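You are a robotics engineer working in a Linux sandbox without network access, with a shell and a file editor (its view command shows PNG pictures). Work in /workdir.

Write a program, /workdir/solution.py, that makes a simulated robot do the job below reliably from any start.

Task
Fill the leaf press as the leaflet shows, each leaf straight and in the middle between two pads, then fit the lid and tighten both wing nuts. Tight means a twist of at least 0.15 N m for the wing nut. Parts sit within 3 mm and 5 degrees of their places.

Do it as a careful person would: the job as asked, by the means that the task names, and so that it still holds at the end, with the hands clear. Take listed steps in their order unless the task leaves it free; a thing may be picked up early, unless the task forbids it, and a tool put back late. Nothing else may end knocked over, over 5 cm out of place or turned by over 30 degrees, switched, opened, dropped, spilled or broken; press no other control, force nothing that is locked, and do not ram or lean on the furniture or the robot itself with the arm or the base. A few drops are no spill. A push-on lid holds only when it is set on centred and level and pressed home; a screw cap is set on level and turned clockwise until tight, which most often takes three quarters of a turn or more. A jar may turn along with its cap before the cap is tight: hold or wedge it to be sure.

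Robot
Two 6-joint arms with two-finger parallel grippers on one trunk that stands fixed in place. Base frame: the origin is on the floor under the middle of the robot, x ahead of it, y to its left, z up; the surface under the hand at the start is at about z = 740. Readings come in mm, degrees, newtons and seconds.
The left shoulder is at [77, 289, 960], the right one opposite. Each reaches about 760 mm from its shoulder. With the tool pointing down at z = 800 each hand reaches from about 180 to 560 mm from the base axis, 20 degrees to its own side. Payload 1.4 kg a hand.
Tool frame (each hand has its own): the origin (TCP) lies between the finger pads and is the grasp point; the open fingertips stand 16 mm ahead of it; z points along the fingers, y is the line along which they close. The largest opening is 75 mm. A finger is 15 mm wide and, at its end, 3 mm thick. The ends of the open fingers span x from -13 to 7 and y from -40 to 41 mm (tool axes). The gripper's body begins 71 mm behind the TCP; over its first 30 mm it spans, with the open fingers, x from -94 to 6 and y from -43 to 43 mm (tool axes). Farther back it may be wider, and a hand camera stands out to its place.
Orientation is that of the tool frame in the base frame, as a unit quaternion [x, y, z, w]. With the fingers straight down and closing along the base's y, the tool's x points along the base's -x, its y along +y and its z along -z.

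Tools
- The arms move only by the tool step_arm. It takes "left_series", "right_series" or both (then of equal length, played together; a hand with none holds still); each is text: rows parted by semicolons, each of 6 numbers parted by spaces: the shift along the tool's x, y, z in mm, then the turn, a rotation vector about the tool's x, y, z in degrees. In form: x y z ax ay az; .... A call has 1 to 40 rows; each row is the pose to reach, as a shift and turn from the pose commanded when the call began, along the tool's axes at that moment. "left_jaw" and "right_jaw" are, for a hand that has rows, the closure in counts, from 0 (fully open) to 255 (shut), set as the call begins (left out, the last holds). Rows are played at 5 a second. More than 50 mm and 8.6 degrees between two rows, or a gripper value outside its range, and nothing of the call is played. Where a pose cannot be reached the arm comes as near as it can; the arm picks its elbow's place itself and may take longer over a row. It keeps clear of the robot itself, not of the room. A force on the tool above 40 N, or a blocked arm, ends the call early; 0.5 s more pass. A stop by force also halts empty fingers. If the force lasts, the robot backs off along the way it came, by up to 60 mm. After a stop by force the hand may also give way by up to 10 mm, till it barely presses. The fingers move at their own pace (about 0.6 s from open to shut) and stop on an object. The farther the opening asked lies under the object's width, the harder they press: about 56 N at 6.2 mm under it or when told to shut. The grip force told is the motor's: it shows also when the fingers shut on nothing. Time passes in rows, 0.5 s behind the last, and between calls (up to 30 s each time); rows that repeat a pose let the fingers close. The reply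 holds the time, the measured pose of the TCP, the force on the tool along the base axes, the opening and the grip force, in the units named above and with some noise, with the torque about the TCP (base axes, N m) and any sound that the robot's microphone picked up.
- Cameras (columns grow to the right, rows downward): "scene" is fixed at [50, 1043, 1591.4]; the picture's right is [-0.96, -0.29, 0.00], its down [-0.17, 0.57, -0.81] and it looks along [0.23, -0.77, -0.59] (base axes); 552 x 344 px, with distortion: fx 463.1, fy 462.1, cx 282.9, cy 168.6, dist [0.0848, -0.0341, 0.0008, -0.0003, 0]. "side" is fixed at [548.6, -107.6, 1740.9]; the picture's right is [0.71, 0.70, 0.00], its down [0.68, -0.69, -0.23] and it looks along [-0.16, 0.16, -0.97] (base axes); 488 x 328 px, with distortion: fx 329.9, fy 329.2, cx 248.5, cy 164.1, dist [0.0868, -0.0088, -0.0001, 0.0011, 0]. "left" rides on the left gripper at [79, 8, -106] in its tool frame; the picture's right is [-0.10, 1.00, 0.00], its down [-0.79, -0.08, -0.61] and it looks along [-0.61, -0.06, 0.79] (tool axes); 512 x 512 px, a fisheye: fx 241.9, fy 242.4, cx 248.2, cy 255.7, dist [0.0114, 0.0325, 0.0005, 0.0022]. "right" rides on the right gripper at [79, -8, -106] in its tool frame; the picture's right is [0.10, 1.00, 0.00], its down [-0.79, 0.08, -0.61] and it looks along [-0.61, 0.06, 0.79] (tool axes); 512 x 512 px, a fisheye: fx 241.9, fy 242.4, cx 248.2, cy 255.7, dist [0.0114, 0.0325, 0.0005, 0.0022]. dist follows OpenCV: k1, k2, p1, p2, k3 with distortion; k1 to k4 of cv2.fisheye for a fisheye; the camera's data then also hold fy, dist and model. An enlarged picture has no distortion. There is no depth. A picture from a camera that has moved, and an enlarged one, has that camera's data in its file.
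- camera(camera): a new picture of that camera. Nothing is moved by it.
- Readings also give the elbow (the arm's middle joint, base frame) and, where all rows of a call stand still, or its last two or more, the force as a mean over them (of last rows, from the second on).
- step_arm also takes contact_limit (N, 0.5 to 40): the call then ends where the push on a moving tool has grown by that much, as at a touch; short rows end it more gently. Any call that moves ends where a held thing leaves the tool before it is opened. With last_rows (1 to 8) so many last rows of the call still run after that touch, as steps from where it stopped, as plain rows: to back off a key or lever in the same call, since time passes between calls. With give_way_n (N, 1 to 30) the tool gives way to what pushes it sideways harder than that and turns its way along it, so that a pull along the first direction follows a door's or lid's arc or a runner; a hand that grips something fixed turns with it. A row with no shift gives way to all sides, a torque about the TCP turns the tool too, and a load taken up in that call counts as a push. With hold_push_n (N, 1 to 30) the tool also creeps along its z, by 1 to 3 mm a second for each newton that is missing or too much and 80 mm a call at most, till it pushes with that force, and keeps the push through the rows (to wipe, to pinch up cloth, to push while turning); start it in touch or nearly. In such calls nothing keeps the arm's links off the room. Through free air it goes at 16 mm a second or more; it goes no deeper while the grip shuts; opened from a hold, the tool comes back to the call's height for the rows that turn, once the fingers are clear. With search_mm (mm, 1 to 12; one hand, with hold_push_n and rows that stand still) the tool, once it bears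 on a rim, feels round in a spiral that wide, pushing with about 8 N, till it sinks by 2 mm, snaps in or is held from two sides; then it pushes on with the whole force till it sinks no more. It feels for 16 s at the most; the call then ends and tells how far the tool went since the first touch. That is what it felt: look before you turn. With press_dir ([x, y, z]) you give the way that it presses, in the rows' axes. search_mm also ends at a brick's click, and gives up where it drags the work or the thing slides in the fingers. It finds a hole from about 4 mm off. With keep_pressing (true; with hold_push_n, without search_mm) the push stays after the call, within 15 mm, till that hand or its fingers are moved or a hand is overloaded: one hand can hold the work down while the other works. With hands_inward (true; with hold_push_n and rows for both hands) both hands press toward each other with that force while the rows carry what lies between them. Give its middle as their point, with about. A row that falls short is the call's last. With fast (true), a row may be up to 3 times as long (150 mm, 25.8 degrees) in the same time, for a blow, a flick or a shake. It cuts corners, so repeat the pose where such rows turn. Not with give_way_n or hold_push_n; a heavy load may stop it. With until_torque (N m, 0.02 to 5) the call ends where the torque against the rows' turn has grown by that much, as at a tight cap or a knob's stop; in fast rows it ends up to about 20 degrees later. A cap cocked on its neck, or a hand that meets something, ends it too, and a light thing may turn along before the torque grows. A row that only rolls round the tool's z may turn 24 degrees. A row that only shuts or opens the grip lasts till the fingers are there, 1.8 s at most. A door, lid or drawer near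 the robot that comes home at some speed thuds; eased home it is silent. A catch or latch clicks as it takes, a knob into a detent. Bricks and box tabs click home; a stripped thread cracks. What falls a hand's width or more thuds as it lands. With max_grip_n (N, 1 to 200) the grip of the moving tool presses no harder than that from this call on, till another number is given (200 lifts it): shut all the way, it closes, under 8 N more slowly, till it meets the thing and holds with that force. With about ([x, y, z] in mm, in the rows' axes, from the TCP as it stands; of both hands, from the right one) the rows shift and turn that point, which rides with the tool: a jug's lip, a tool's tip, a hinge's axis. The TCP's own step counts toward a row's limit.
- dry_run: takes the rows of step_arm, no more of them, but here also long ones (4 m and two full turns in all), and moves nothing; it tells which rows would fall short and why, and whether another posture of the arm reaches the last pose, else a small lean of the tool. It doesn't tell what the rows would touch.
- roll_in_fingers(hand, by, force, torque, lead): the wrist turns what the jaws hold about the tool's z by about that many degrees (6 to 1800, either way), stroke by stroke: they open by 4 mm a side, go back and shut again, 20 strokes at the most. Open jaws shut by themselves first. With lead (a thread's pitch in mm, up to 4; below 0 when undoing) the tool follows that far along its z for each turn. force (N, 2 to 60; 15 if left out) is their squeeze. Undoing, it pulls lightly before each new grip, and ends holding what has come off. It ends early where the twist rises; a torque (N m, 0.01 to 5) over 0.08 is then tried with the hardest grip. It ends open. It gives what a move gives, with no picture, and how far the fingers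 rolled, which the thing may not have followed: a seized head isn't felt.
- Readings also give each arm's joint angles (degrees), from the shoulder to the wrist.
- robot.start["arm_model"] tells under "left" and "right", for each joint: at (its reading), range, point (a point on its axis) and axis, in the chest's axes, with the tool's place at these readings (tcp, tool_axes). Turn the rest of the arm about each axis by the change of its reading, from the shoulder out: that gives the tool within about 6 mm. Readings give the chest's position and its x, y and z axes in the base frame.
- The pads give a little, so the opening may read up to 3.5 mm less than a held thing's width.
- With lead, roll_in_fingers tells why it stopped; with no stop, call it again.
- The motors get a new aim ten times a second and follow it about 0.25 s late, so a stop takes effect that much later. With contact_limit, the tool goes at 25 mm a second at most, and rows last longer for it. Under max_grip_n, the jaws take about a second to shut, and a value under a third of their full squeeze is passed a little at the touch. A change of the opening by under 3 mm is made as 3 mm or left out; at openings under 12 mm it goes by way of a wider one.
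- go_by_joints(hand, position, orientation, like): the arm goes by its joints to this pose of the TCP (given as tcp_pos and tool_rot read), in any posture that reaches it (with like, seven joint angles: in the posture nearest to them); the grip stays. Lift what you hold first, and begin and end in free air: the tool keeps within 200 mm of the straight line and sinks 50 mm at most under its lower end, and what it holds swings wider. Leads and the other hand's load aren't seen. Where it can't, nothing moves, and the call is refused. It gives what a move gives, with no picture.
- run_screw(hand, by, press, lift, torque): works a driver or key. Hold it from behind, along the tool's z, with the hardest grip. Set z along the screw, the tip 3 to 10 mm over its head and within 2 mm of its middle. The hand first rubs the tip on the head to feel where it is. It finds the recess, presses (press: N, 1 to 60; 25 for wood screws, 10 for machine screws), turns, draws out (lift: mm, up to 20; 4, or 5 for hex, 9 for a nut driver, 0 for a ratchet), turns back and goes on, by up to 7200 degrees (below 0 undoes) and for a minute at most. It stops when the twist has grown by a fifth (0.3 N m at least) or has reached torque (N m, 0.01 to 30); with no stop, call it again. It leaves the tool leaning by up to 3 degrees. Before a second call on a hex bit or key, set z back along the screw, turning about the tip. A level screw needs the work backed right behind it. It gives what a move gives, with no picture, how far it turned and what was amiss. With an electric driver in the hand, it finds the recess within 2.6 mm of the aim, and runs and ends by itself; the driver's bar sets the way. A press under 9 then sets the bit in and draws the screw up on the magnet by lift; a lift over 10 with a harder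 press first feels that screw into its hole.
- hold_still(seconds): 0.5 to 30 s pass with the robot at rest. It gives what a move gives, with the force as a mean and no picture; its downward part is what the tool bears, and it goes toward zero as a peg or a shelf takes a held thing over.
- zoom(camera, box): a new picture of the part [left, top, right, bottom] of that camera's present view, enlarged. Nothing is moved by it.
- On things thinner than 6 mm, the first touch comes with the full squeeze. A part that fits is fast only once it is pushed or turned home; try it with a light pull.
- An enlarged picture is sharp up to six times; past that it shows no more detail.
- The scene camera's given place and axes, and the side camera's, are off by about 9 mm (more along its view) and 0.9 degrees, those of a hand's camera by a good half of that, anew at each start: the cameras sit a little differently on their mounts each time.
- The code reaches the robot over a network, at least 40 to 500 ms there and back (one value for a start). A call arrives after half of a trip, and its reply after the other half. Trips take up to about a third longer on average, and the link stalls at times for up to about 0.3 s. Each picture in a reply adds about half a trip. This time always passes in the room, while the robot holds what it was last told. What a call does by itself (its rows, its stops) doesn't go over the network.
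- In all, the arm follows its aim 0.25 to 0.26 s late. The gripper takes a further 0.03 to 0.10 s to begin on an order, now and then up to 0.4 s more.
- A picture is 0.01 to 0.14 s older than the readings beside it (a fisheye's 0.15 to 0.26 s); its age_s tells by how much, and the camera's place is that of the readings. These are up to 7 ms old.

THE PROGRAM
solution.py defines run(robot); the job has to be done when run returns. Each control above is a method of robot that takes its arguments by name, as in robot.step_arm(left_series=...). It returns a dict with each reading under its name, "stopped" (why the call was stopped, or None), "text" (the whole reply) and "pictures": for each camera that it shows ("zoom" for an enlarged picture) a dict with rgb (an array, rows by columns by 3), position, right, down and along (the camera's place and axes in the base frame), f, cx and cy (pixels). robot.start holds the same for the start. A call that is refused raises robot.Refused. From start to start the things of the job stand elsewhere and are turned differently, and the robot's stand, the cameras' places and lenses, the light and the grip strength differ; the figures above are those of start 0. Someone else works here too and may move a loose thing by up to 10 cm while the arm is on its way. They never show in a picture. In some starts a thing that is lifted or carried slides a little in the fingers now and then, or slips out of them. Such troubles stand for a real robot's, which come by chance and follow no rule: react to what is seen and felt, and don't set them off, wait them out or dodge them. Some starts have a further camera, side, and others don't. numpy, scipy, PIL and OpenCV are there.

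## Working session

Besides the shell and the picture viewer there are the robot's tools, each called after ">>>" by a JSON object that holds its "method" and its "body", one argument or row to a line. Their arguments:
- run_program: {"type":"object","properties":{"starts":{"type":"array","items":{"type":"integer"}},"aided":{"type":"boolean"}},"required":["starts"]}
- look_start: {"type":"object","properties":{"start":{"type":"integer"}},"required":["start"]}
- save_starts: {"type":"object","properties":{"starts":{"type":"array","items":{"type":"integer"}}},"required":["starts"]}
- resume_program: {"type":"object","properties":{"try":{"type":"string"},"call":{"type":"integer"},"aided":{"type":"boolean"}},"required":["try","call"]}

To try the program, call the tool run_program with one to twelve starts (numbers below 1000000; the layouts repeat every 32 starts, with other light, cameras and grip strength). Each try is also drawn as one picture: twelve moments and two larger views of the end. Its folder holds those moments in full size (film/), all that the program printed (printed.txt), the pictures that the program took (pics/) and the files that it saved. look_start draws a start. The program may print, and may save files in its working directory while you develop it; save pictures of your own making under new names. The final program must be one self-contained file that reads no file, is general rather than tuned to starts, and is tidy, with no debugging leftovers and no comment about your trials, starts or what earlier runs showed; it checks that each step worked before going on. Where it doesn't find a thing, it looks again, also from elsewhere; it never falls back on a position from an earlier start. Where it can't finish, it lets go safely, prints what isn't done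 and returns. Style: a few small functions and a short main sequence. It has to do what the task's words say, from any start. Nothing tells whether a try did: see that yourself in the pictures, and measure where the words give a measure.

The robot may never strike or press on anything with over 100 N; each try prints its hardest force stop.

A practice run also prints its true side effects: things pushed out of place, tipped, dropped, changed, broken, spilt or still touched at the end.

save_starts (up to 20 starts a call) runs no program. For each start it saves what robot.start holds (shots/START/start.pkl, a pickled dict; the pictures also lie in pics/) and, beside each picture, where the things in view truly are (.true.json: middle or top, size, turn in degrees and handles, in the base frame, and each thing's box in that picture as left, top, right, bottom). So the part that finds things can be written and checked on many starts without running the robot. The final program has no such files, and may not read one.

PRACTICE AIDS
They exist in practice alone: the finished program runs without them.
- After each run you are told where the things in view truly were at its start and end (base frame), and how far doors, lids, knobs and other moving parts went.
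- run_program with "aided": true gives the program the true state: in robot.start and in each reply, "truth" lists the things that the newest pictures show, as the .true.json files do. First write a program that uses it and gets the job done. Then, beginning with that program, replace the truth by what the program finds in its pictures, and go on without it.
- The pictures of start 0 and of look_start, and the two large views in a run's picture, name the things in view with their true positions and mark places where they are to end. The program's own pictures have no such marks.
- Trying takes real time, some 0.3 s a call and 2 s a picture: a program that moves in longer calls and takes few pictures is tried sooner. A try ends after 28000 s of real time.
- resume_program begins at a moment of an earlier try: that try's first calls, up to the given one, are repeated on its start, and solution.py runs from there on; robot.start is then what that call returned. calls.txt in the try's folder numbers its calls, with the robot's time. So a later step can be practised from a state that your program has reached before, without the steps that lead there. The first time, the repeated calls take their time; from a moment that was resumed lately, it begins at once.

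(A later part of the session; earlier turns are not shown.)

```bash
cd /workdir; cat src/d_arm.py
```

```text
# ---------------------------------------------------------------- arms

JOINTS = [0, 1, 3, 4, 5, 6]
DOWN = np.diag([-1.0, 1.0, -1.0, 1.0])
CRUISE = TABLE + 105
PLAY = 0.15
"""Half the backlash of the first joint."""
ERROR_SPREAD = np.r_[1.5, 2, 2, 3, 3, 4, np.tile([1.5, 1, 1, 1, 1, 0.3], 2), 1, 1, 1, 0.05, 1, 1, 1, 0.6, 0.6, 0.3]
"""How large an arm's errors may be: each joint's offset, slope and bend, three sags, backlash, the hand's pose."""
LEAST_BEND = 28.0
"""The arm cannot be steered with a straighter elbow."""
MARGINS = np.array([3.0, 3.0, 5.0, 3.0, 3.0, 3.0])
AMPLE, SCANT = 1.25, 0.8
"""What share of these margins to the joints' limits a plan leaves, and what will do once things are in place."""
BEAM_FRONT, BEAM_BOTTOM, BEAM_TOP, FOOT_RADIUS = 165.0, 784.0, 864.0, 76.0
"""The beam that bears the arms, and each arm's foot on it."""
GIVE = np.array([0.14, 0.33, 0.29, 0.23, 0.2, 0.16])
"""How far each joint trails its command through friction."""


def pointing(yaw=0.0, tilt=0.0, lean=0.0):
    """A hand that points down, tilted about its closing line and leaning across it."""
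    return turn(z=yaw) @ turn(x=lean) @ turn(y=-tilt) @ DOWN


def hand_at(x, y, z, yaw=0.0, tilt=0.0):
    return shift(x, y, z) @ pointing(yaw, tilt)


def tips_at(x, y, z, yaw=0.0, tilt=0.0):
    """A hand whose fingertips are over x, y and reach down to z."""
    return hand_at(x, y, z + 5.75 * abs(np.sin(np.radians(tilt))), yaw, tilt) @ shift(z=-TIP)


class Arm:
    """One arm. All poses that go in and out are true ones, as far as its calibration knows."""

    def __init__(self, robot, side):
        self.robot, self.side, self.sign = robot, side, 1 if side == "left" else -1
        start, model = robot.start, robot.start["arm_model"][side]
        chest = frame(start["chest position"], start["chest axes"])
        self.rest = np.array(model["at"])[JOINTS]
        self.limits = np.array(model["range"])[JOINTS].T
        self.limits[0, 2] = LEAST_BEND
        self.pivots = carry(chest, np.array(model["point"])[JOINTS])
        axes = np.array(model["axis"])[JOINTS] @ chest[:3, :3].T
        self.axes = axes / norm(axes, axis=1)[:, None]
        self.rest_pose = chest @ frame(model["tcp"], model["tool_axes"])
        self.errors = np.zeros(len(ERROR_SPREAD))
        self.holding, self.source, self.slack, self.q = [], None, 0.0, self.rest
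        self.note(start)
        self.aim, self.way = self.q, np.zeros(6)
        self.lens = start["pictures"][side]
        camera = frame(self.lens["position"], [self.lens[key] for key in ("right", "down", "along")])
        self.mount = inv(self.chain(self.q)[0]) @ camera

    # ------------------------------------------------------------ kinematics

    def chain(self, q):
        """The tool's nominal pose at these joint angles, and the joints' pivots and axes."""
        T, pivots, axes = np.eye(4), [], []
        for pivot, axis, angle in zip(self.pivots, self.axes, q - self.rest):
            pivots.append(T[:3, :3] @ pivot + T[:3, 3])
            axes.append(T[:3, :3] @ axis)
            step = turn(*(axis * angle))
            step[:3, 3] = pivot - step[:3, :3] @ pivot
            T = T @ step
        return T @ self.rest_pose, np.array(pivots), np.array(axes)

    def error_terms(self, q, slack):
        """How much each entry of the error vector adds to each joint angle."""
        T, pivots, axes = self.chain(q)
        lever = (np.cross(carry(T, PALM.mean(0)) - pivots, -UP) * axes).sum(1) / 300
        away = np.radians(q - [30, 45, 75, 55, 90, 0])
        sag, play = np.diag(lever)[:, 1:4], np.eye(6)[:, :1] * slack / PLAY
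        return np.c_[np.eye(6), np.diag(np.sin(away)), np.diag(1 - np.cos(away)), sag, play]

    def joint_errors(self, q, slack):
        return self.error_terms(q, slack) @ self.errors[:-6] + np.eye(6)[0] * slack

    def true_pose(self, q, slack=0.0):
        return self.chain(q + self.joint_errors(q, slack))[0] @ from_six(self.errors[-6:])

    def nominal_joints(self, T, q, limits=(-360, 360)):
        """Joint angles near q that bring the nominal tool to T, and how far it then misses."""
        last = np.inf
        for _ in range(25):
            now, pivots, axes = self.chain(q)
            miss = np.r_[T[:3, 3] - now[:3, 3], 3 * now[:3, :3] @ to_six(inv(now) @ T)[3:]]
            if norm(miss) < 0.02 or abs(last - norm(miss)) < 0.05:
                break
            last = norm(miss)
            slope = np.c_[np.radians(np.cross(axes, now[:3, 3] - pivots)), 3 * axes].T
            step = np.linalg.solve(slope.T @ slope + 0.01 * np.eye(6), slope.T @ miss)
            q = np.clip(q + step * min(1, 40 / abs(step).max()), *limits)
        return q, norm(miss)

    def solve(self, T, near=None, room=0.4, slack=0.0):
        """The joint angles that truly reach T with some room to their limits, or None."""
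        limits = self.limits + room * np.array([MARGINS, -MARGINS])
        T = T @ inv(from_six(self.errors[-6:]))
        q = self.first_guess(T) if near is None else near
        for _ in range(2):
            errors = self.joint_errors(q, slack)
            q, miss = self.nominal_joints(T, q + errors, limits + errors)
            q = q - errors
            if miss > 0.5:
                return None
        return q

    def posture(self, T, near=None, room=0.4, slack=0.0):
        """The same for a pose that has to be reached."""
        q = self.solve(T, near, room, slack)
        if q is None:
            raise Trouble(f"the {self.side} hand cannot reach its aim")
        return q

    def gap_to_robot(self, q, width):
        """How far the hand is from the beam and from the arm's foot."""
        points = carry(self.chain(q)[0], np.r_[hull(width), finger_backs(width)])
        x, _, z = points.T
        beam = np.max([x - BEAM_FRONT, BEAM_BOTTOM - z, z - BEAM_TOP], axis=0)
        return min(beam.min(), norm(points[:, :2] - self.pivots[0, :2], axis=1).min() - FOOT_RADIUS)

    def first_guess(self, T):
        """A posture that faces T and has the wrist rolled about right."""
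        facing = carry(self.rest_pose, PALM.mean(0))
        swing = wrap(self.bearing(carry(T, PALM.mean(0))) - self.bearing(facing))
        q = np.r_[self.rest[0] + swing * self.axes[0, 2], 45, 80, 45, 90, self.rest[5]]
        now, _, axes = self.chain(q)
        roll = wrap(np.degrees(np.arctan2(T[1, 1], T[0, 1]) - np.arctan2(now[1, 1], now[0, 1])))
        q[5] = wrap(q[5] + roll * np.sign(axes[5, 2]))
        return q

    def bearing(self, point):
        """The direction in which a point lies from the arm's foot."""
        return np.degrees(np.arctan2(*(point[:2] - self.pivots[0, :2])[::-1]))

    def distance(self, point):
        return norm(point[:2] - self.pivots[0, :2])

    # ------------------------------------------------------------ moving

    def note(self, reply, path=()):
        """Takes this arm's readings from a reply."""
        side = self.side
        reading = shift(*reply[side + "_tcp_pos"])
        reading[:3, :3] = Rotation.from_quat(reply[side + "_tool_rot"]).as_matrix()
        q = self.nominal_joints(reading, np.array(reply[side + "_joint angles"])[JOINTS])[0]
        for step in np.diff([self.q[0], *(posture[0] for posture in path if abs(posture[0] - q[0]) > 0.6), q[0]]):
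            self.slack = np.clip(self.slack - step, -PLAY, PLAY)
        self.q, self.reply = q, reply
        self.width = reply[side + "_gripper_width"]
        self.force = np.array(reply[side + "_ft_force"])
        self.moment = np.array(reply[side + "_moment"])

    @property
    def pose(self):
        return self.true_pose(self.q, self.slack)

    def rows(self, postures):
        """Rows for step_arm that lead each joint by as much as it trails."""
        origin, anchor, row, rows = inv(self.chain(self.aim + GIVE * self.way)[0]), self.aim, np.zeros(6), []
        for q in postures:
            moves = abs(q - anchor) > 0.06
            self.way, anchor = np.where(moves, np.sign(q - anchor), self.way), np.where(moves, q, anchor)
            before, row = row, to_six(origin @ self.chain(q + GIVE * self.way)[0])
            if norm(row[3:] - before[3:]) > 180:
                row[3:] *= 1 - 360 / norm(row[3:])
            rows.append(" ".join(f"{x:.2f}" for x in row))
        self.aim = postures[-1]
        return ";".join(rows)

    def step(self, path, **options):
        """One call of step_arm. Returns how far the hand is then off its aim."""
        try:
            self.note(self.robot.step_arm(**{self.side + "_series": self.rows(path)}, **options), path)
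        except self.robot.Refused as refusal:
            self.aim = self.q
            raise Trouble(f"a move was refused: {refusal}") from refusal
        return norm(to_six(inv(self.chain(self.aim)[0]) @ self.chain(self.q)[0]) * [1, 1, 1, 2, 2, 2])

    def play(self, postures, width=None, **options):
        """Runs through these joint postures, five a second, and waits for the arm. Returns why it stopped, or None."""
        if width is not None and not self.holding:
            options[self.side + "_jaw"] = int(round(255 * (1 - np.clip(width / OPEN, 0, 1))))
        for first in range(0, len(postures), 40):
            behind = self.step(postures[first:first + 40], **options)
            for _ in range(3):
                if behind > 7 and not self.reply["stopped"]:
                    before, behind = behind, self.step([self.aim] * 3)
                    if before - behind < 1:
                        break
            if self.reply["stopped"] or behind > 30:
                self.aim = self.q
                return self.reply["stopped"] or "the arm fell short"
        return None

    def run(self, postures, width=None):
        """The same for a move that nothing should stop."""
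        stopped = self.play(postures, width)
        if stopped:
            raise Trouble(f"the {self.side} arm was stopped: {stopped}")

    def swing(self, start, goal, step=35.0):
        """Postures from one to another, evenly spaced in the joints."""
        probes = [self.chain(start + (goal - start) * share)[0] for share in np.linspace(0, 1, 9)]
        moves = np.array([to_six(inv(a) @ b) for a, b in zip(probes, probes[1:])])
        count = int(8 * max(norm(moves[:, :3], axis=1).max() / step, norm(moves[:, 3:], axis=1).max() / 7.3)) + 1
        return [start + (goal - start) * (i + 1) / count for i in range(count)]

    def slide(self, T, step=12.0):
        """Moves along a straight line from where the hand is."""
        begin, postures = self.pose, [self.q]
        move = to_six(inv(begin) @ T)
        for share in np.linspace(0, 1, int(max(norm(move[:3]) / step, norm(move[3:]) / 7)) + 2)[1:]:
            postures.append(self.posture(between(begin, T, share), postures[-1], slack=self.slack))
        self.aim = self.q
        self.play(postures[1:] + postures[-1:])

    def settle(self, T, within=0.8, tries=5):
        """Comes down to T in free air, again and again from the same side, until the hand is there."""
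        goal = self.posture(T, self.q, slack=-PLAY)
        above = self.posture(shift(z=5) @ T, goal, room=0.1, slack=-PLAY)
        run_up = np.r_[-0.45, (np.sign(above - goal) * np.maximum(abs(above - goal), 0.45))[1:]]
        approach = [goal + run_up * share for share in (1, 0.7, 0.45, 0.27, 0.14, 0.05, 0, 0)]
        for attempt in range(tries):
            self.aim = self.q if attempt == 0 else (self.aim + self.q) / 2
            self.run(self.swing(self.q, approach[0], step=12) + approach)
            self.slack = -PLAY
            if norm(to_six(inv(T) @ self.pose) * [1, 1, 0.6, 0.4, 0.4, 1]) < within:
                break

    def land(self, T):
        """Goes on down from T until something holds the hand up, and eases off. Returns the height it got to."""
        self.settle(T, within=0.7, tries=3)
        for depth in np.arange(3, 18, 1.5):
            self.run([self.posture(shift(z=-depth) @ T, self.aim, slack=self.slack)] * 2)
            if self.pose[2, 3] > T[2, 3] - depth + 3.2:
                break
        height = self.pose[2, 3]
        self.run([(self.aim + 2 * self.q) / 3])
        return height

    def travel(self, T, width=None, height=CRUISE):
        """Goes to T by way of a height at which it clears everything on the table."""
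        goal = self.posture(T)
        self.aim = self.q
        rise, drop = self.climb(self.pose, self.q, height, bend=35), self.climb(T, goal, height, bend=35)
        self.run(rise)
        self.run(self.swing(self.aim, (drop or [goal])[-1]) + drop[-2::-1] + [goal, goal], width)
        if norm(self.pose[:3, 3] - T[:3, 3]) > 9:
            self.aim = self.q
            self.run(self.swing(self.q, goal, step=12) + [goal])

    def climb(self, T, q, height, step=20.0, room=0.7, bend=0.0):
        """Postures that lift the hand from T to a height.

        At the end of its reach it draws back as it rises, and after the first step also to keep the elbow bent.
        """
        postures = []
        inward = self.pivots[0, :2] - T[:2, 3]
        while T[2, 3] < height - 1:
            rise = min(step, height - T[2, 3])
            ways = (shift(*(back * rise * inward / norm(inward)), rise) @ T for back in (0, 0.25, 0.5, 1))
            best = None
            for raised in ways:
                higher = self.solve(raised, q, room)
                if higher is not None:
                    best = raised, higher
                    if not postures or higher[2] > min(bend, q[2]):
                        break
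            if best is None:
                break
            T, q = best
            postures.append(q)
        return postures

    def rise(self, height, width=None):
        """Lifts the hand by so much, as straight as its reach allows. The fingers get a head start."""
        self.aim = self.q
        postures = self.climb(self.pose, self.q, self.pose[2, 3] + height, step=8.0)
        self.run(postures if width is None else [self.q] + postures, width)

    def over(self, T, height):
        """The pose that the hand has when it has risen from T by so much."""
        q = self.posture(T)
        return self.true_pose(([q] + self.climb(T, q, T[2, 3] + height, room=1.05))[-1])

    def reaches(self, *poses, room=AMPLE, width=OPEN):
        q = None
        for T in poses:
            q = self.solve(T, q, room)
            if q is None or self.gap_to_robot(q, width) < 6 * room:
                return False
        return True

    def can_grasp(self, T, spare=7):
        """Whether the hand reaches T with a little to spare, as a closer look may show the thing farther out or in."""
        outward = turn(z=self.bearing(T[:3, 3]))[:2, 0]
        return self.reaches(T, shift(*outward * spare, 10) @ T, shift(-spare / 2) @ T)

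    def grip(self, force):
        """Shuts the fingers and waits until they hold."""
        self.play([self.aim] * (4 if force > 8 else 14), 0, max_grip_n=force)

    def take(self, force, load):
        """Grips a thing, given as points in the tool frame, and notes where it came from."""
        self.grip(force)
        self.holding, self.source = [load], self.pose

    def release(self, width=OPEN):
        self.holding, self.source = [], None
        self.play([self.aim] * 3, width)

    def let_fall(self, width, height):
        """Lets go and rises in one move, since the fingers' motion shakes the arm and would let it sink."""
        self.holding, self.source = [], None
        self.rise(height, width)

    # ------------------------------------------------------------ the hand's camera

    def blockers(self):
        """What hides the table from a camera: the hand and what it holds."""
        pieces = [finger_solid(self.width, -1), finger_solid(self.width, 1), PALM, *self.holding]
        return [carry(self.pose, piece) for piece in pieces]

    def face(self, point, distance, yaw=0.0, tilt=0.0):
        """Points the open hand at a place from a distance, as nearly turned and tilted as asked as it can."""
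        tilts = sorted(np.r_[tilt, np.arange(-24, 50, 8)], key=lambda other: abs(other - tilt - 1))
        for farther, share, tilt in product((0, 40), (1, 0.5, 0), tilts):
            T = hand_at(*point, self.bearing(point) + yaw * share, tilt) @ shift(z=-distance - farther)
            if self.reaches(T):
                return self.travel(T, OPEN)
        raise Trouble(f"the {self.side} hand cannot get near enough to look")

    def look(self):
        picture = self.robot.camera(camera=self.side)["pictures"][self.side]
        return View(picture, self.pose @ self.mount, self.blockers())

    def look_closely(self, points, margin=10.0, blockers=()):
        """An enlarged picture that shows these points."""
        wide = View(self.lens, self.pose @ self.mount)
        uv = wide.pixels(points)
        room = margin / wide.mm_per_pixel(points)[:, None]
        low, high = np.maximum((uv - room).min(0), 30), np.minimum((uv + room).max(0), wide.size - 30)
        middle, half = (low + high) / 2, np.maximum((high - low) / 2, 42)
        corners = np.clip(np.r_[middle - half, middle + half], 0, wide.size.min())
        picture = self.robot.zoom(camera=self.side, box=[int(x) for x in corners])["pictures"]["zoom"]
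        return View(picture, self.pose @ self.mount, [*self.blockers(), *blockers])

    def find_fingers(self):
        """Where the fingers show up, against where they should."""
        shape = Shape("finger", loops=[finger_outline(self.width, sign) for sign in (-1, 1)])
        view = View(self.look_closely(carry(self.pose, shape.points), margin=14).lens, self.mount)
        guesses = [shift(x, y) for x in (0, -6, 6) for y in (0, -8, 8)]
        return best_fit(view, shape, guesses, [8, 8, 8, 0.3, 0.3, 0.3], enough=1)

    def measure_load(self, shape, guess, spread=(8, 3, 5, 4, 10, 4), view=None):
        """The pose of the held part in the hand, from a new picture unless one is given."""
        T = self.pose @ guess
        view = view or self.look_closely(carry(T, shape.points), margin=14)
        view = View(view.lens, self.pose @ self.mount, self.blockers()[:3])
        guesses = [T @ shift(x, 0, z) @ turn(y=pitch) for pitch, z, x in product((0, -8, 8), (0, -5), (0, -7, 7))]
        fits = best_fit(view, shape, [T], spread, reach=1.2), best_fit(view, shape, guesses, spread, reach=5)
        found = max(fits, key=lambda found: found.score + 0.4 * found.share("hole"))
        if found.score < 0.7:
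            raise Trouble(f"the {self.side} hand does not hold the part as it should")
        held = inv(self.pose) @ found.pose
        self.holding = [carry(held, shape.points)]
        return held


class Calibration:
    """Works out both arms' errors from all sightings of parts that lie level at a known height."""

    NOISE = np.diag([0.3, 0.3, 0.5, 0.3, 0.25, 0.1]) ** 2

    def __init__(self, arms):
        self.arms, self.marks, self.sightings = arms, [], []

    def new_mark(self, pose):
        self.marks.append(pose)
        return len(self.marks) - 1

    def add(self, arm, mark, found):
        """Takes in one sighting of a mark and returns the level pose that it gives."""
        weight = np.linalg.cholesky(inv(4 * inv(found.firmness + 1e-3 * np.eye(6)) + self.NOISE)).T
        seen = inv(arm.pose) @ found.pose
        self.sightings.append((arm, arm.q, arm.slack, mark, seen, weight))
        for _ in range(3):
            self.improve()
        off = to_six(inv(self.marks[mark]) @ arm.pose @ seen)
        free = [0, 1, 2, 5]
        x, y, z, yaw = np.linalg.lstsq(np.r_[weight[:, free], [[0, 0, 1, 0]]], np.r_[weight @ off, 0], rcond=None)[0]
        return self.marks[mark] @ level(x, y, z, yaw)

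    def improve(self):
        """One step of robust least squares over the errors and the marks' places."""
        count = len(ERROR_SPREAD)
        stiffness = np.r_[np.tile(ERROR_SPREAD ** -2, 2), np.full(3 * len(self.marks), 1e-4)]
        normal = np.diag(stiffness)
        pull = -stiffness * np.r_[self.arms[0].errors, self.arms[1].errors, np.zeros(3 * len(self.marks))]
        for arm, q, slack, mark, seen, weight in self.sightings:
            hand, pivots, axes = arm.chain(q + arm.joint_errors(q, slack))
            part, back = hand @ from_six(arm.errors[-6:]) @ seen, self.marks[mark][:3, :3].T
            pivots, axes = np.r_[pivots, [hand[:3, 3]] * 3], np.r_[axes, hand[:3, :3].T]
            turns = np.r_[back @ np.radians(np.cross(axes, part[:3, 3] - pivots)).T, back @ axes.T]
            shifts = np.r_[back @ hand[:3, :3], np.zeros((3, 3))]
            slope = np.zeros((6, len(pull)))
            first = self.arms.index(arm) * count
            slope[:, first:first + count] = np.c_[turns[:, :6] @ arm.error_terms(q, slack), shifts, turns[:, 6:]]
            slope[[0, 1, 5], 2 * count + 3 * mark + np.arange(3)] = -1
            slope, misfit = weight @ slope, weight @ to_six(inv(self.marks[mark]) @ part)
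            trust = 1 / np.sqrt(1 + misfit @ misfit / 25)
            normal += trust * slope.T @ slope
            pull -= trust * slope.T @ misfit
        step = np.linalg.solve(normal, pull)
        for arm, change in zip(self.arms, step[:2 * count].reshape(2, -1)):
            arm.errors = arm.errors + change
        self.marks = [T @ level(x, y, 0, yaw) for T, (x, y, yaw) in zip(self.marks, step[2 * count:].reshape(-1, 3))]
```

```bash
cd /workdir; cat src/e_cell.py
```

```text
# ---------------------------------------------------------------- the workplace

LOOKOUTS = [(390, 350), (570, 340), (390, 120), (570, 120), (390, -110), (570, -120), (400, -300)]
"""Places to look at; together their pictures cover what the hands can reach."""
CALIBRATION_VIEWS = [(0, 10), (-80, 0), (40, 25), (80, 0), (-40, 20), (0, 35)]
ROUGHLY = (20, 20, 12, 10, 8, 10)


class Cell:
    """Both arms and what is known of the table and the press."""

    def __init__(self, robot):
        self.arms = self.left, self.right = Arm(robot, "left"), Arm(robot, "right")
        self.calibration, self.chart = Calibration(self.arms), Chart()
        self.press, self.lid, self.layers, self.leaf_flip, self.nuts = None, None, [], 0, {}
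        self.parked, self.steadying, self.misses, self.lost = set(), None, 0, None

    @property
    def filling(self):
        """How high the next layer will lie over the underside of the press."""
        return BOARD + sum(kind.thickness for kind in self.layers)

    @property
    def stack(self):
        """The height of the top layer that is as large as the press."""
        return self.filling - (LEAF if self.layers and self.layers[-1].is_leaf else 0)

    def other(self, arm):
        return self.right if arm is self.left else self.left

    def park(self, arm):
        if arm not in self.parked:
            self.let_go(arm)
            arm.travel(hand_at(290, arm.sign * 400, 930, arm.sign * 15), OPEN)
            self.parked.add(arm)

    def use(self, arm):
        """Gives the table to one arm."""
        self.park(self.other(arm))
        self.let_go(arm)
        self.parked.discard(arm)
        return arm

    def let_go(self, arm):
        if arm is self.steadying:
            self.steadying = None
            arm.release()
            arm.slide(shift(z=35) @ arm.pose @ shift(z=-45))

    def by_distance(self, point):
        return sorted(self.arms, key=lambda arm: arm.distance(point))

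    def nearest_arm(self, point):
        return self.by_distance(point)[0]

    def lookouts(self, side):
        """Wide pictures from one place after another, beginning on the given side."""
        for x, y in sorted(LOOKOUTS, key=lambda place: round(abs(place[1] - 110 - 230 * side) / 100)):
            arm = self.use(self.nearest_arm(np.array([x, y])))
            arm.face(np.array([x, y, TABLE]), 200)
            view = arm.look()
            if self.press is not None:
                self.chart.update(view, self.press)
            yield arm, view

    def survey(self):
        self.chart = Chart()
        for _ in self.lookouts(side=1):
            pass

    # ------------------------------------------------------------ finding parts

    def sight(self, arm, kind, guess, margin=16, known=False):
        """Looks closely at a flat part. Returns its pose, or None if it is not there.

        Unless the part is known to be there, its holes or its colour have to tell that it is the right one.
        """
        view = arm.look_closely(carry(guess, kind.shape.points), margin)
        if kind.is_leaf:
            ways = guess, guess @ shift(8) @ turn(z=180)
            fits = [best_fit(view, kind.shape, nearby(T, 5, 4), ROUGHLY) for T in ways]
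            found = max(fits, key=lambda found: found.score - found.roughness)
            right = found.score > 0.75 and leaf_colour(view, kind.shape, found.pose) == kind.shape.material
        else:
            found = best_fit(view, kind.shape, nearby(guess, 8, 4, roll=15), ROUGHLY, reach=8)
            right = found.score > 0.75 and (known or found.share("hole") > 0.3) and not self.is_other(kind, found.pose)
        if not right:
            return None
        return found.pose if tilt_of(found.pose) > 4.5 else flattened(found.pose)

    def locate(self, kind, hint=None):
        """Finds a loose part of this kind, where it was last or else anywhere; of several it takes the handiest."""
        for arm, guess, margin in self.candidates(kind, hint):
            pose = self.sight(arm, kind, guess, margin)
            if pose is not None:
                return shift(z=max(TABLE - lowest(pose, kind.corners * [1, 1, 0]), 0)) @ pose
        raise Trouble(f"no loose {kind.name} is to be seen")

    def candidates(self, kind, hint):
        """Places where such a part may lie, each with the arm whose camera is on it and a margin for the doubt."""
        if hint is not None:
            arm = self.use(self.nearest_arm(hint[:3, 3]))
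            arm.face(hint[:3, 3], 130)
            yield arm, hint, 30
            view = arm.look()
            guesses = [T for height in (REST - 4, 35, 52) for T in self.spot(view, kind, height)]
            yield from ((arm, T, 16) for T in sorted(guesses, key=lambda T: apart(T, hint)) if apart(T, hint) < 130)
        for height, bleached in ((REST - 4, False), (35, False), (REST - 4, True)):
            for arm, view in self.lookouts(kind.side):
                for guess in sorted(self.spot(view, kind, height, bleached), key=lambda T: abs(T[0, 3] - 380)):
                    yield arm, guess, 16

    def spot(self, view, kind, height, bleached=False):
        guesses = spot_flat(view, kind, height, bleached)
        return [T for T in guesses if height > REST or kind.is_leaf or apart(T, self.press) > 30]

    def is_other(self, kind, pose):
        """Whether what looks like a loose pad or lid at this pose is in fact the press, or the lid instead of a pad."""
        off = to_six(inv(self.press) @ pose)
        stacked = norm(off[:2]) < 15 and off[2] < self.stack - 1 and tilt_of(pose) < 5
        return stacked or kind is BLOTTER and self.lid is not None and apart(pose, self.lid) < 25

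    # ------------------------------------------------------------ the press

    def fit_stack(self, arm, margin=14, hidden=()):
        """A close picture of where the press is thought to be, and the fit of its outline."""
        shape = top_shape(self.stack)
        blockers = [*hidden, *(self.steadying.blockers() if self.steadying not in (None, arm) else [])]
        view = arm.look_closely(carry(self.press, np.vstack([shape.points, *bolts(BOARD)])), margin, blockers)
        found = best_fit(view, shape, nearby(self.press, 9, 4), (15, 15, 8, 3, 3, 8), reach=8, enough=0.88)
        if self.layers and (abs(found.pose[2, 3] - TABLE - FEET) > 12 or tilt_of(found.pose) > 6):
            found = Fit(self.press)
        return view, found

    def sight_press(self, arm, mark=None, margin=14):
        """Measures the press where it is thought to be. Returns the picture, or None if it is not there."""
        view, found = self.fit_stack(arm, margin)
        if found.score < 0.7:
            return None
        top, bare = found.pose, [x for x in ENDS if x not in self.nuts]
        if self.layers:
            found = fit_bolts(view, top, self.stack, bare) if bare else Fit(top)
        if max(found.share("post"), found.share("tip")) < 0.5 or self.layers and found.share("tip") < 0.5:
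            if self.layers != LAYERS:
                return None
            self.press = flattened(top, FULL * UP, TABLE + FEET + FULL)
            return view
        if mark is None:
            mark = self.calibration.new_mark(flattened(found.pose, height=TABLE + FEET))
        self.press = self.calibration.add(arm, mark, found)
        view.camera = arm.pose @ arm.mount
        return view

    def find_press(self):
        """Searches the table for the press."""
        top = BLOTTER if top_shape(self.stack).material == "pad" else LID
        known = self.press
        for bleached in (False, True):
            for arm, view in self.lookouts(BASE.side):
                for guess in spot_flat(view, top, FEET + self.stack - top.thickness, bleached):
                    self.press = flattened(guess, height=TABLE + FEET)
                    if known is not None and abs(wrap(yaw_of(guess) - yaw_of(known))) > 90:
                        self.press = self.press @ turn(z=180)
                    if self.sight_press(arm, margin=22) is not None:
                        return
                    self.press = known
        raise Trouble("the press is not to be seen")

    def check_press(self, arm):
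        """Measures the press afresh from above; searches for it if it has been moved."""
        for _ in range(3):
            self.use(arm).face(self.press[:3, 3] + self.stack * UP, 95)
            view = self.sight_press(arm)
            if view is not None:
                return view
            self.find_press()
        raise Trouble("the press cannot be measured")

    # ------------------------------------------------------------ calibration

    def align_camera(self, arm):
        """Finds out how the hand's camera really sits, from where it sees the fingers."""
        fits = []
        for x, y in ((400, 130), (420, 20), (400, 260), (480, 130)):
            self.use(arm).face(np.array([x, arm.sign * y, TABLE]), 150)
            fits.append(arm.find_fingers())
            if len(fits) > 1 and max(found.score for found in fits) > 0.93:
                break
        arm.mount = inv(max(fits, key=lambda found: found.score).pose) @ arm.mount

    def calibrate(self, views):
        """Learns both arms' errors from seeing the press in several postures."""
        mark = self.calibration.new_mark(flattened(self.press, height=TABLE + FEET))
        for arm in sorted(self.arms, key=lambda arm: arm in self.parked):
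            for yaw, tilt in CALIBRATION_VIEWS[:views]:
                self.use(arm).face(self.press[:3, 3], 115, yaw, tilt)
                if self.sight_press(arm, mark, margin=28) is None:
                    self.find_press()
                    mark = len(self.calibration.marks) - 1


def clears(hand, heights, width=OPEN):
    """Whether the hand's body stays off everything on the table."""
    points = carry(hand, hull(width))
    return (points[:, 2] > heights[cells_of(points)]).all()
```

```bash
cd /workdir; cat src/f_layers.py
```

```text
# ---------------------------------------------------------------- carrying flat parts

LOW_CRUISE = 28
"""How far a part is lifted to clear the rests and the nuts."""
LEAF_PLAY = 2.4
"""How far off the middle a leaf may lie before it is taken up again."""


def grasps(kind, exact):
    """Ways to hold a flat part by its long edges, in its own frame; exact ones show all of it to the camera."""
    places = (0, -10, 10) if exact else (0, -10, 10, -45, 45, -62, 62, -70, 70)
    if kind.is_leaf:
        places = [STATIONS[np.argmax(BLADES[kind.shape.material])]]
    tilts = (0, 10, 20, -10, -20) if exact else (0, 10, 20, 30, 38, 45, 48, -10, -20)
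    for along, tilt in sorted(product(places, tilts), key=lambda way: 2 * abs(way[0]) + abs(way[1])):
        for flip in (0, 180):
            yield tips_at(along, 0, -kind.depth, flip, tilt)


def opening(kind):
    return kind.width + (12 if kind.is_leaf else 16)


def off_the_floor(cell, kind, pose, grasp):
    """The grasp, raised as far as the fingertips need. A leaf that lies flat on something needs them to touch it."""
    floor = lowest(pose, kind.corners * [1, 1, 0])
    if kind is BASE:
        floor -= FEET
    elif floor > TABLE + REST / 2 and not covered(cell.press, HALF_LENGTH, HALF_WIDTH)[cells_of(pose[:3, 3])]:
        floor -= REST
    depth = floor + (-1.5 if kind.is_leaf else 0.7) - lowest(pose @ grasp, fingertips(opening(kind)))
    return shift(z=max(depth, 0)) @ grasp


def plan_move(cell, kind, pose, goals, into_press=False):
    """An arm, a grasp and the first of the goals to which they can bring the part, or None."""
    here = cell.chart.heights(None if kind is BASE or apart(pose, cell.press) < 30 else cell.press)
    there = cell.chart.heights() if into_press else here
    lift = shift(z=BOLT_TOP + 2 - cell.filling if into_press else LOW_CRUISE - 10)
    holds = [off_the_floor(cell, kind, pose, grasp) for grasp in grasps(kind, into_press)]
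    arms, spare = cell.by_distance(pose[:3, 3]), 7 * (1 + cell.misses % 4)
    for group in ([arm] for arm in arms) if into_press else [arms]:
        ways = [(arm, grasp) for grasp, arm in product(holds, group)
                if clears(pose @ grasp, here) and arm.can_grasp(pose @ grasp, spare)]
        for goal, (arm, grasp) in product(goals, ways):
            if clears(goal @ grasp, there) and arm.reaches(goal @ grasp) and arm.can_grasp(lift @ goal @ grasp, 12):
                return arm, grasp, goal
    return None


def pick(cell, arm, kind, pose, grasp):
    """Takes hold of a part that was seen at this pose. Returns its pose in the hand, or None if it lies elsewhere."""
    cell.use(arm).travel(arm.over(pose @ grasp, 50), opening(kind))
    if kind is BASE:
        seen = None if cell.sight_press(arm) is None else cell.press
    else:
        seen = cell.sight(arm, kind, pose, known=True)
    if seen is None or apart(seen, pose) > 25 or abs(wrap(yaw_of(seen) - yaw_of(pose))) > 12:
        return None
    hand = seen @ off_the_floor(cell, kind, seen, grasp)
    if not arm.reaches(hand, shift(z=6) @ hand, room=0.6):
        cell.misses += 1
        return None
    cell.misses = 0
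    arm.settle(hand, within=1.2, tries=2)
    blocked = arm.pose[2, 3] - hand[2, 3]
    if blocked > 3:
        arm.settle(shift(z=blocked - 1.5) @ hand, tries=1)
    held = inv(arm.pose) @ seen
    arm.take(kind.squeeze, carry(held, kind.shape.points))
    if not kind.width - 7 < arm.width < kind.width + 3:
        raise Trouble(f"the {kind.name} is not between the fingers")
    return held


def set_down(arm, hand, width, lift=LOW_CRUISE):
    """Carries what the hand holds low over the table to this pose of the hand, and lets go."""
    arm.travel(arm.over(hand, 14), height=hand[2, 3] + lift)
    arm.slide(hand, step=5)
    arm.release(width)
    arm.rise(45)


def raking_path(kind, pose, pull, hand, along, behind):
    """The hands that set the fingertips behind a part's long edge, draw it along and leave it, and where it then is."""
    side, way = -np.sign(pose[:2, 1] @ pull), norm(pull)
    edge = level(*carry(pose, [along, side * kind.width / 2, kind.thickness]), yaw_of(pose) + side * 90)
    room = edge[2, 3] - min(lowest(pose, kind.corners), TABLE)
    depth = min(8, max(room - 1, 3)) if behind > 0 else 6
    path = (behind, 5), (behind, -depth), (min(behind, 0) - way, -depth), (min(behind, 0) - way + 6, 12)
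    hands = [edge @ shift(x + 4, 0, z) @ hand for x, z in path]
    return hands, edge @ shift(-0.4 * way if along else -way) @ inv(edge) @ pose


def raking_ways(cell, kind, pose):
    """Arm, opening and path details that bring a part out from the beam, or else nearer, the lid by its nearer end."""
    for behind, arm in product((14, 9, 4, -12), cell.by_distance(pose[:3, 3])):
        if pose[0, 3] < BEAM_FRONT + 115:
            for lean, yaw in product((25, 35), (90, -90)):
                yield arm, 0, (np.array([45, 0]), turn(y=-lean) @ tips_at(0, 0, 0, yaw), 0, behind)
            continue
        along = min((-55, 55), key=lambda x: arm.distance(carry(pose, [x, 0, 0]))) if kind is LID else 0
        way = 40 if along else np.clip(arm.distance(pose[:3, 3]) - 460, 40, 95)
        pull = -way * turn(z=arm.bearing(pose[:3, 3]))[:2, 0]
        for tilt in (30, 38, 44, 48):
            yield arm, 20 if along else OPEN, (pull, tips_at(0, 0, 0, 0, tilt), along, behind)


def rake(cell, kind, pose):
    """Draws a part into reach with the fingertips. Returns about where it then is."""
    heights = cell.chart.heights(cell.press)
    for arm, width, details in raking_ways(cell, kind, pose):
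        path = raking_path(kind, pose, *details)[0]
        if clears(path[1], heights, width) and arm.reaches(*path, path[0] @ shift(z=-45), width=width):
            cell.use(arm).release(width)
            arm.travel(path[0] @ shift(z=-45))
            seen = cell.sight(arm, kind, pose, known=True)
            if seen is None or apart(seen, pose) > 20:
                return seen
            path, then = raking_path(kind, seen, *details)
            if arm.reaches(*path, room=0.6, width=width):
                for hand in path:
                    arm.slide(hand, step=6)
                return then
    raise Trouble(f"the {kind.name} lies out of reach")


def spare_places(cell, kind, pose):
    """Bare places on the table for a loose part, the handiest first."""
    places = cell.chart.places(HALF_LENGTH, HALF_WIDTH, range(0, 180, 30), cell.press)
    reach = np.min([norm(places[:, :2] - arm.pivots[0, :2], axis=1) for arm in cell.arms], axis=0)
    cramped = np.maximum(110 - norm(places[:, :2] - cell.press[:2, 3], axis=1), 0)
    cost = (2 * np.maximum(abs(reach - 380) - 50, 0) + 0.2 * norm(places[:, :2] - pose[:2, 3], axis=1)
            + 2 * cramped - 3 * np.minimum(places[:, 3], 35))
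    return [level(x, y, TABLE, yaw + flip) for x, y, yaw, _ in places[np.argsort(cost)[:40]] for flip in (0, 180)]


def move_aside(cell, kind, pose):
    """Brings a part to where it is in nobody's way and easy to take. Returns about where it then is."""
    plan = None if kind.is_leaf else plan_move(cell, kind, pose, spare_places(cell, kind, pose))
    if plan is None:
        return rake(cell, kind, pose)
    arm, grasp, goal = plan
    held = pick(cell, arm, kind, pose, grasp)
    if held is None:
        return None
    arm.rise(LOW_CRUISE + 10)
    set_down(arm, goal @ inv(arm.measure_load(kind.shape, held)), OPEN, lift=75)
    return goal


def free_the_leaves(cell):
    """Moves the lid aside if it lies on a leaf or too close to one."""
    lid = None
    for _ in range(4):
        lid = cell.lid = cell.locate(LID, lid)
        arm = cell.use(cell.nearest_arm(lid[:3, 3]))
        arm.face(lid[:3, 3], 130)
        rgb, valid = from_above(arm.look(), REST + LEAF)
        leaves = np.any([colour_mask(colour, rgb) for colour in BLADES], axis=0) & valid
        leaves = cv2.morphologyEx(leaves.astype(np.uint8), cv2.MORPH_OPEN, disc(5)) > 0
        if not (leaves & covered(flattened(lid), HALF_LENGTH + 16, HALF_WIDTH + 16)).any():
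            return
        lid = move_aside(cell, LID, lid)
    raise Trouble("the lid cannot be moved off the leaves")


# ---------------------------------------------------------------- filling the press

def places_in_press(cell, kind):
    """Both ways round in which a layer can lie; leaves point the same way if they can."""
    return [cell.press @ turn(z=flip) @ shift(z=cell.filling) for flip in (cell.leaf_flip, 180 - cell.leaf_flip)]


def askance(cell, arm, hand):
    """This pose of the hand, shifted along the press so that the camera does not look straight down a bolt."""
    camera = (inv(cell.press) @ hand @ arm.mount)[0, 3]
    inner, outer = min(abs(camera), BOLT_X - 30), max(abs(camera), BOLT_X + 30)
    views = [cell.press @ shift(np.sign(camera) * x - camera) @ inv(cell.press) @ hand
             for x in ((inner, outer) if abs(camera) < BOLT_X else (outer, inner))]
    return next((T for T in views if arm.reaches(T, shift(z=8) @ T)), hand)


def aim_at_press(cell, arm, hand):
    """Measures the press with the empty hand nearly where it will hold the part. Returns whether it was there."""
    before, view = cell.press, askance(cell, arm, hand)
    cell.use(arm).travel(shift(z=8) @ view, OPEN)
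    arm.settle(view, tries=1)
    if cell.sight_press(arm) is None:
        cell.find_press()
        return False
    return apart(cell.press, before) < 12


def fetch(cell, kind, hint):
    """Finds a part and lifts it. Returns the arm, the part's pose in the hand and which way round it will lie."""
    for _ in range(9):
        pose = hint = cell.locate(kind, hint)
        plan = plan_move(cell, kind, pose, places_in_press(cell, kind), into_press=True)
        if plan is None:
            hint = rake_or_move(cell, kind, pose)
            continue
        arm, grasp, goal = plan
        flip = abs(round(wrap(yaw_of(goal) - yaw_of(cell.press))))
        if kind.is_leaf or aim_at_press(cell, arm, shift(z=BOLT_TOP + 4 - cell.filling) @ goal @ grasp):
            held = pick(cell, arm, kind, pose, grasp)
            if held is not None:
                arm.rise(LOW_CRUISE)
                return arm, arm.measure_load(kind.shape, held), flip
    raise Trouble(f"the {kind.name} cannot be picked up")


def rake_or_move(cell, kind, pose):
    arm = cell.nearest_arm(pose[:3, 3])
    crosswise = abs(wrap(yaw_of(pose) - arm.bearing(pose[:3, 3]), 180)) > 50
    if kind is BLOTTER and crosswise and arm.distance(pose[:3, 3]) > 490:
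        return rake(cell, kind, pose)
    return move_aside(cell, kind, pose)


def side_views(cell, arm, held, flip):
    """Hands that hold the part beside the press, so that the camera sees both bolts. They lean only if they must."""
    back = -np.sign((inv(held) @ arm.mount)[0, 3])
    above = cell.press @ turn(z=flip) @ shift(z=BOLT_TOP + 12)
    sides = sorted((-1, 1), key=lambda side: abs(arm.distance(carry(above, [0, 80 * side, 0])) - 380))
    views = (above @ shift(back * x, side * y, lean / 2) @ turn(x=side * lean) @ inv(held)
             for lean, (x, y), side in product((0, 12, 24), ((30, 82), (0, 72)), sides))
    return [T for T in views if arm.reaches(T)]


def look_past_load(cell, arm, held, flip):
    """Measures the press with a part in the hand, unless there is no room beside it."""
    for attempt in range(4):
        views = side_views(cell, arm, held, flip)
        if not views:
            return
        view = views[attempt % len(views)]
        cell.use(arm).travel(view, height=view[2, 3] + 12)
        if cell.sight_press(arm) is not None:
            return
        cell.find_press()
    raise Trouble("the press cannot be measured")


def side_view_error(cell, arm, held, flip):
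    """Checks that the press is still where the empty hand saw it, and tells how far off the look past the load is."""
    exact = cell.press
    look_past_load(cell, arm, held, flip)
    error = inv(cell.press) @ exact
    return error if norm(error[:2, 3]) < 4.5 and abs(yaw_of(error)) < 2 else np.eye(4)


def low_over(kind, held, place, floor):
    """The hand that holds a part just over its place, with the fingertips off the layer beneath."""
    hand = place @ inv(held)
    return shift(z=3.5 + max(floor - lowest(hand, fingertips(kind.width)), 0)) @ hand


def thread_on(cell, arm, kind, held, flip):
    """Lowers a pad or the lid over both bolts, trying a little to each side if it stays on their tips."""
    error = side_view_error(cell, arm, held, flip)
    for x, y in ((0, 0), (0, 0), (0, 1.8), (0, -1.8), (1.8, 0), (-1.8, 0)):
        press = cell.press @ error @ turn(z=flip)
        tips = press @ shift(x, y, BOLT_TOP)
        arm.slide(tips @ shift(z=12) @ inv(held), step=20)
        held = arm.measure_load(kind.shape, held)
        arm.settle(tips @ shift(z=4) @ inv(held), within=0.6)
        arm.slide(tips @ shift(z=-7) @ inv(held), step=2)
        now = arm.measure_load(kind.shape, held)
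        if carry(inv(tips) @ arm.pose @ now, [[-BOLT_X, 0, 0], [BOLT_X, 0, 0]])[:, 2].max() < -3.2:
            arm.slide(low_over(kind, now, press @ shift(z=cell.filling), press[2, 3] + cell.stack), step=4)
            return
        arm.rise(30)
        held = arm.measure_load(kind.shape, now)
        look_past_load(cell, arm, held, flip)
    raise Trouble(f"the {kind.name} does not go over the bolts")


def lay_leaf(cell, arm, kind, held, flip):
    """Brings a leaf down over the middle of the top pad, which shows all round it."""
    def place():
        return cell.press @ turn(z=flip) @ shift(z=cell.filling)

    def low():
        return low_over(kind, held, place(), place()[2, 3])

    def high():
        return place() @ shift(z=BOLT_TOP + 12 - cell.filling) @ inv(held)

    for _ in range(2):
        cell.use(arm).travel(askance(cell, arm, high()), height=high()[2, 3] + 12)
        view = cell.sight_press(arm)
        if view is not None:
            break
        look_past_load(cell, arm, held, flip)
    held = arm.measure_load(kind.shape, held, view=view)
    arm.slide(high(), step=20)
    arm.slide(shift(z=6) @ low(), step=8)
    for attempt in range(9):
        view = cell.sight_press(arm)
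        held = arm.measure_load(kind.shape, held, view=view)
        off = to_six(inv(place()) @ arm.pose @ held)
        if view is not None and attempt and norm(off[:2]) < 0.45 + 0.12 * attempt and abs(off[5]) < 1.2:
            return
        arm.settle(low(), within=0.45, tries=3)
    raise Trouble(f"the {kind.name} cannot be brought over the middle of the press")


def misplaced(cell, arm, kind, flip):
    """Looks at the layer that was put down last. Returns None if it lies right, or else about where it is."""
    beneath = cell.layers[-1] if cell.layers else BASE
    cell.layers.append(kind)
    try:
        view = cell.sight_press(arm) or cell.check_press(arm)
    finally:
        cell.layers.pop()
    place = cell.press @ turn(z=flip) @ shift(z=cell.filling)
    if beneath.is_leaf:
        middle = view.cover([carry(place, 0.6 * beneath.corners)]) > view.blind
        return place if colour_mask(beneath.shape.material, view.rgb)[middle].sum() > 0.3 * middle.sum() else None
    spread, play = ((8, 8, 0.4, 0.5, 0.5, 8), LEAF_PLAY) if kind.is_leaf else ((8, 8, 4, 2, 2, 8), 6.0)
    found = best_fit(view, kind.shape, nearby(place, 5, 4), spread)
    off = to_six(inv(place) @ found.pose)
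    if found.score > 0.7 and norm(off[:2]) < play and -4 < off[2] < 7 and norm(off[3:]) < 4:
        return None
    return found.pose


def add_layer(cell, kind):
    """Puts the next layer into the press and checks it."""
    hint, cell.lost = cell.lost, None
    for _ in range(4):
        arm, held, flip = fetch(cell, kind, hint)
        (lay_leaf if kind.is_leaf else thread_on)(cell, arm, kind, held, flip)
        arm.let_fall(arm.width + 13, 55)
        hint = misplaced(cell, arm, kind, flip)
        if hint is None:
            cell.layers.append(kind)
            cell.leaf_flip = flip if kind.is_leaf else cell.leaf_flip
            return
    cell.lost = hint
    raise Trouble(f"the {kind.name} does not lie right")


def persist(step, cell, *details, tries=5):
    """Repeats a step, from empty hands, until it works."""
    for _ in range(tries - 1):
        try:
            return step(cell, *details)
        except Trouble as trouble:
            print(f"Trying again, because {trouble}.")
            empty_hands(cell)
    return step(cell, *details)


def empty_hands(cell):
    """Puts back whatever the hands hold and lifts them clear. Notes where a part has slipped out."""
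    for arm in cell.arms:
        if arm.source is not None:
            cell.lost = level(*arm.pose[:2, 3], TABLE + REST, yaw_of(arm.pose))
        for _ in range(3):
            if arm.source is not None and arm.width > 2:
                with suppress(Trouble):
                    source = arm.source
                    set_down(cell.use(arm), shift(z=1) @ source, min(arm.width + 16, OPEN), lift=90)
                    cell.lost = level(*source[:2, 3], TABLE + REST, yaw_of(source))
        if arm not in cell.parked:
            with suppress(Trouble):
                cell.let_go(arm)
                arm.release(min(arm.width + 16, OPEN))
                arm.rise(50)
```

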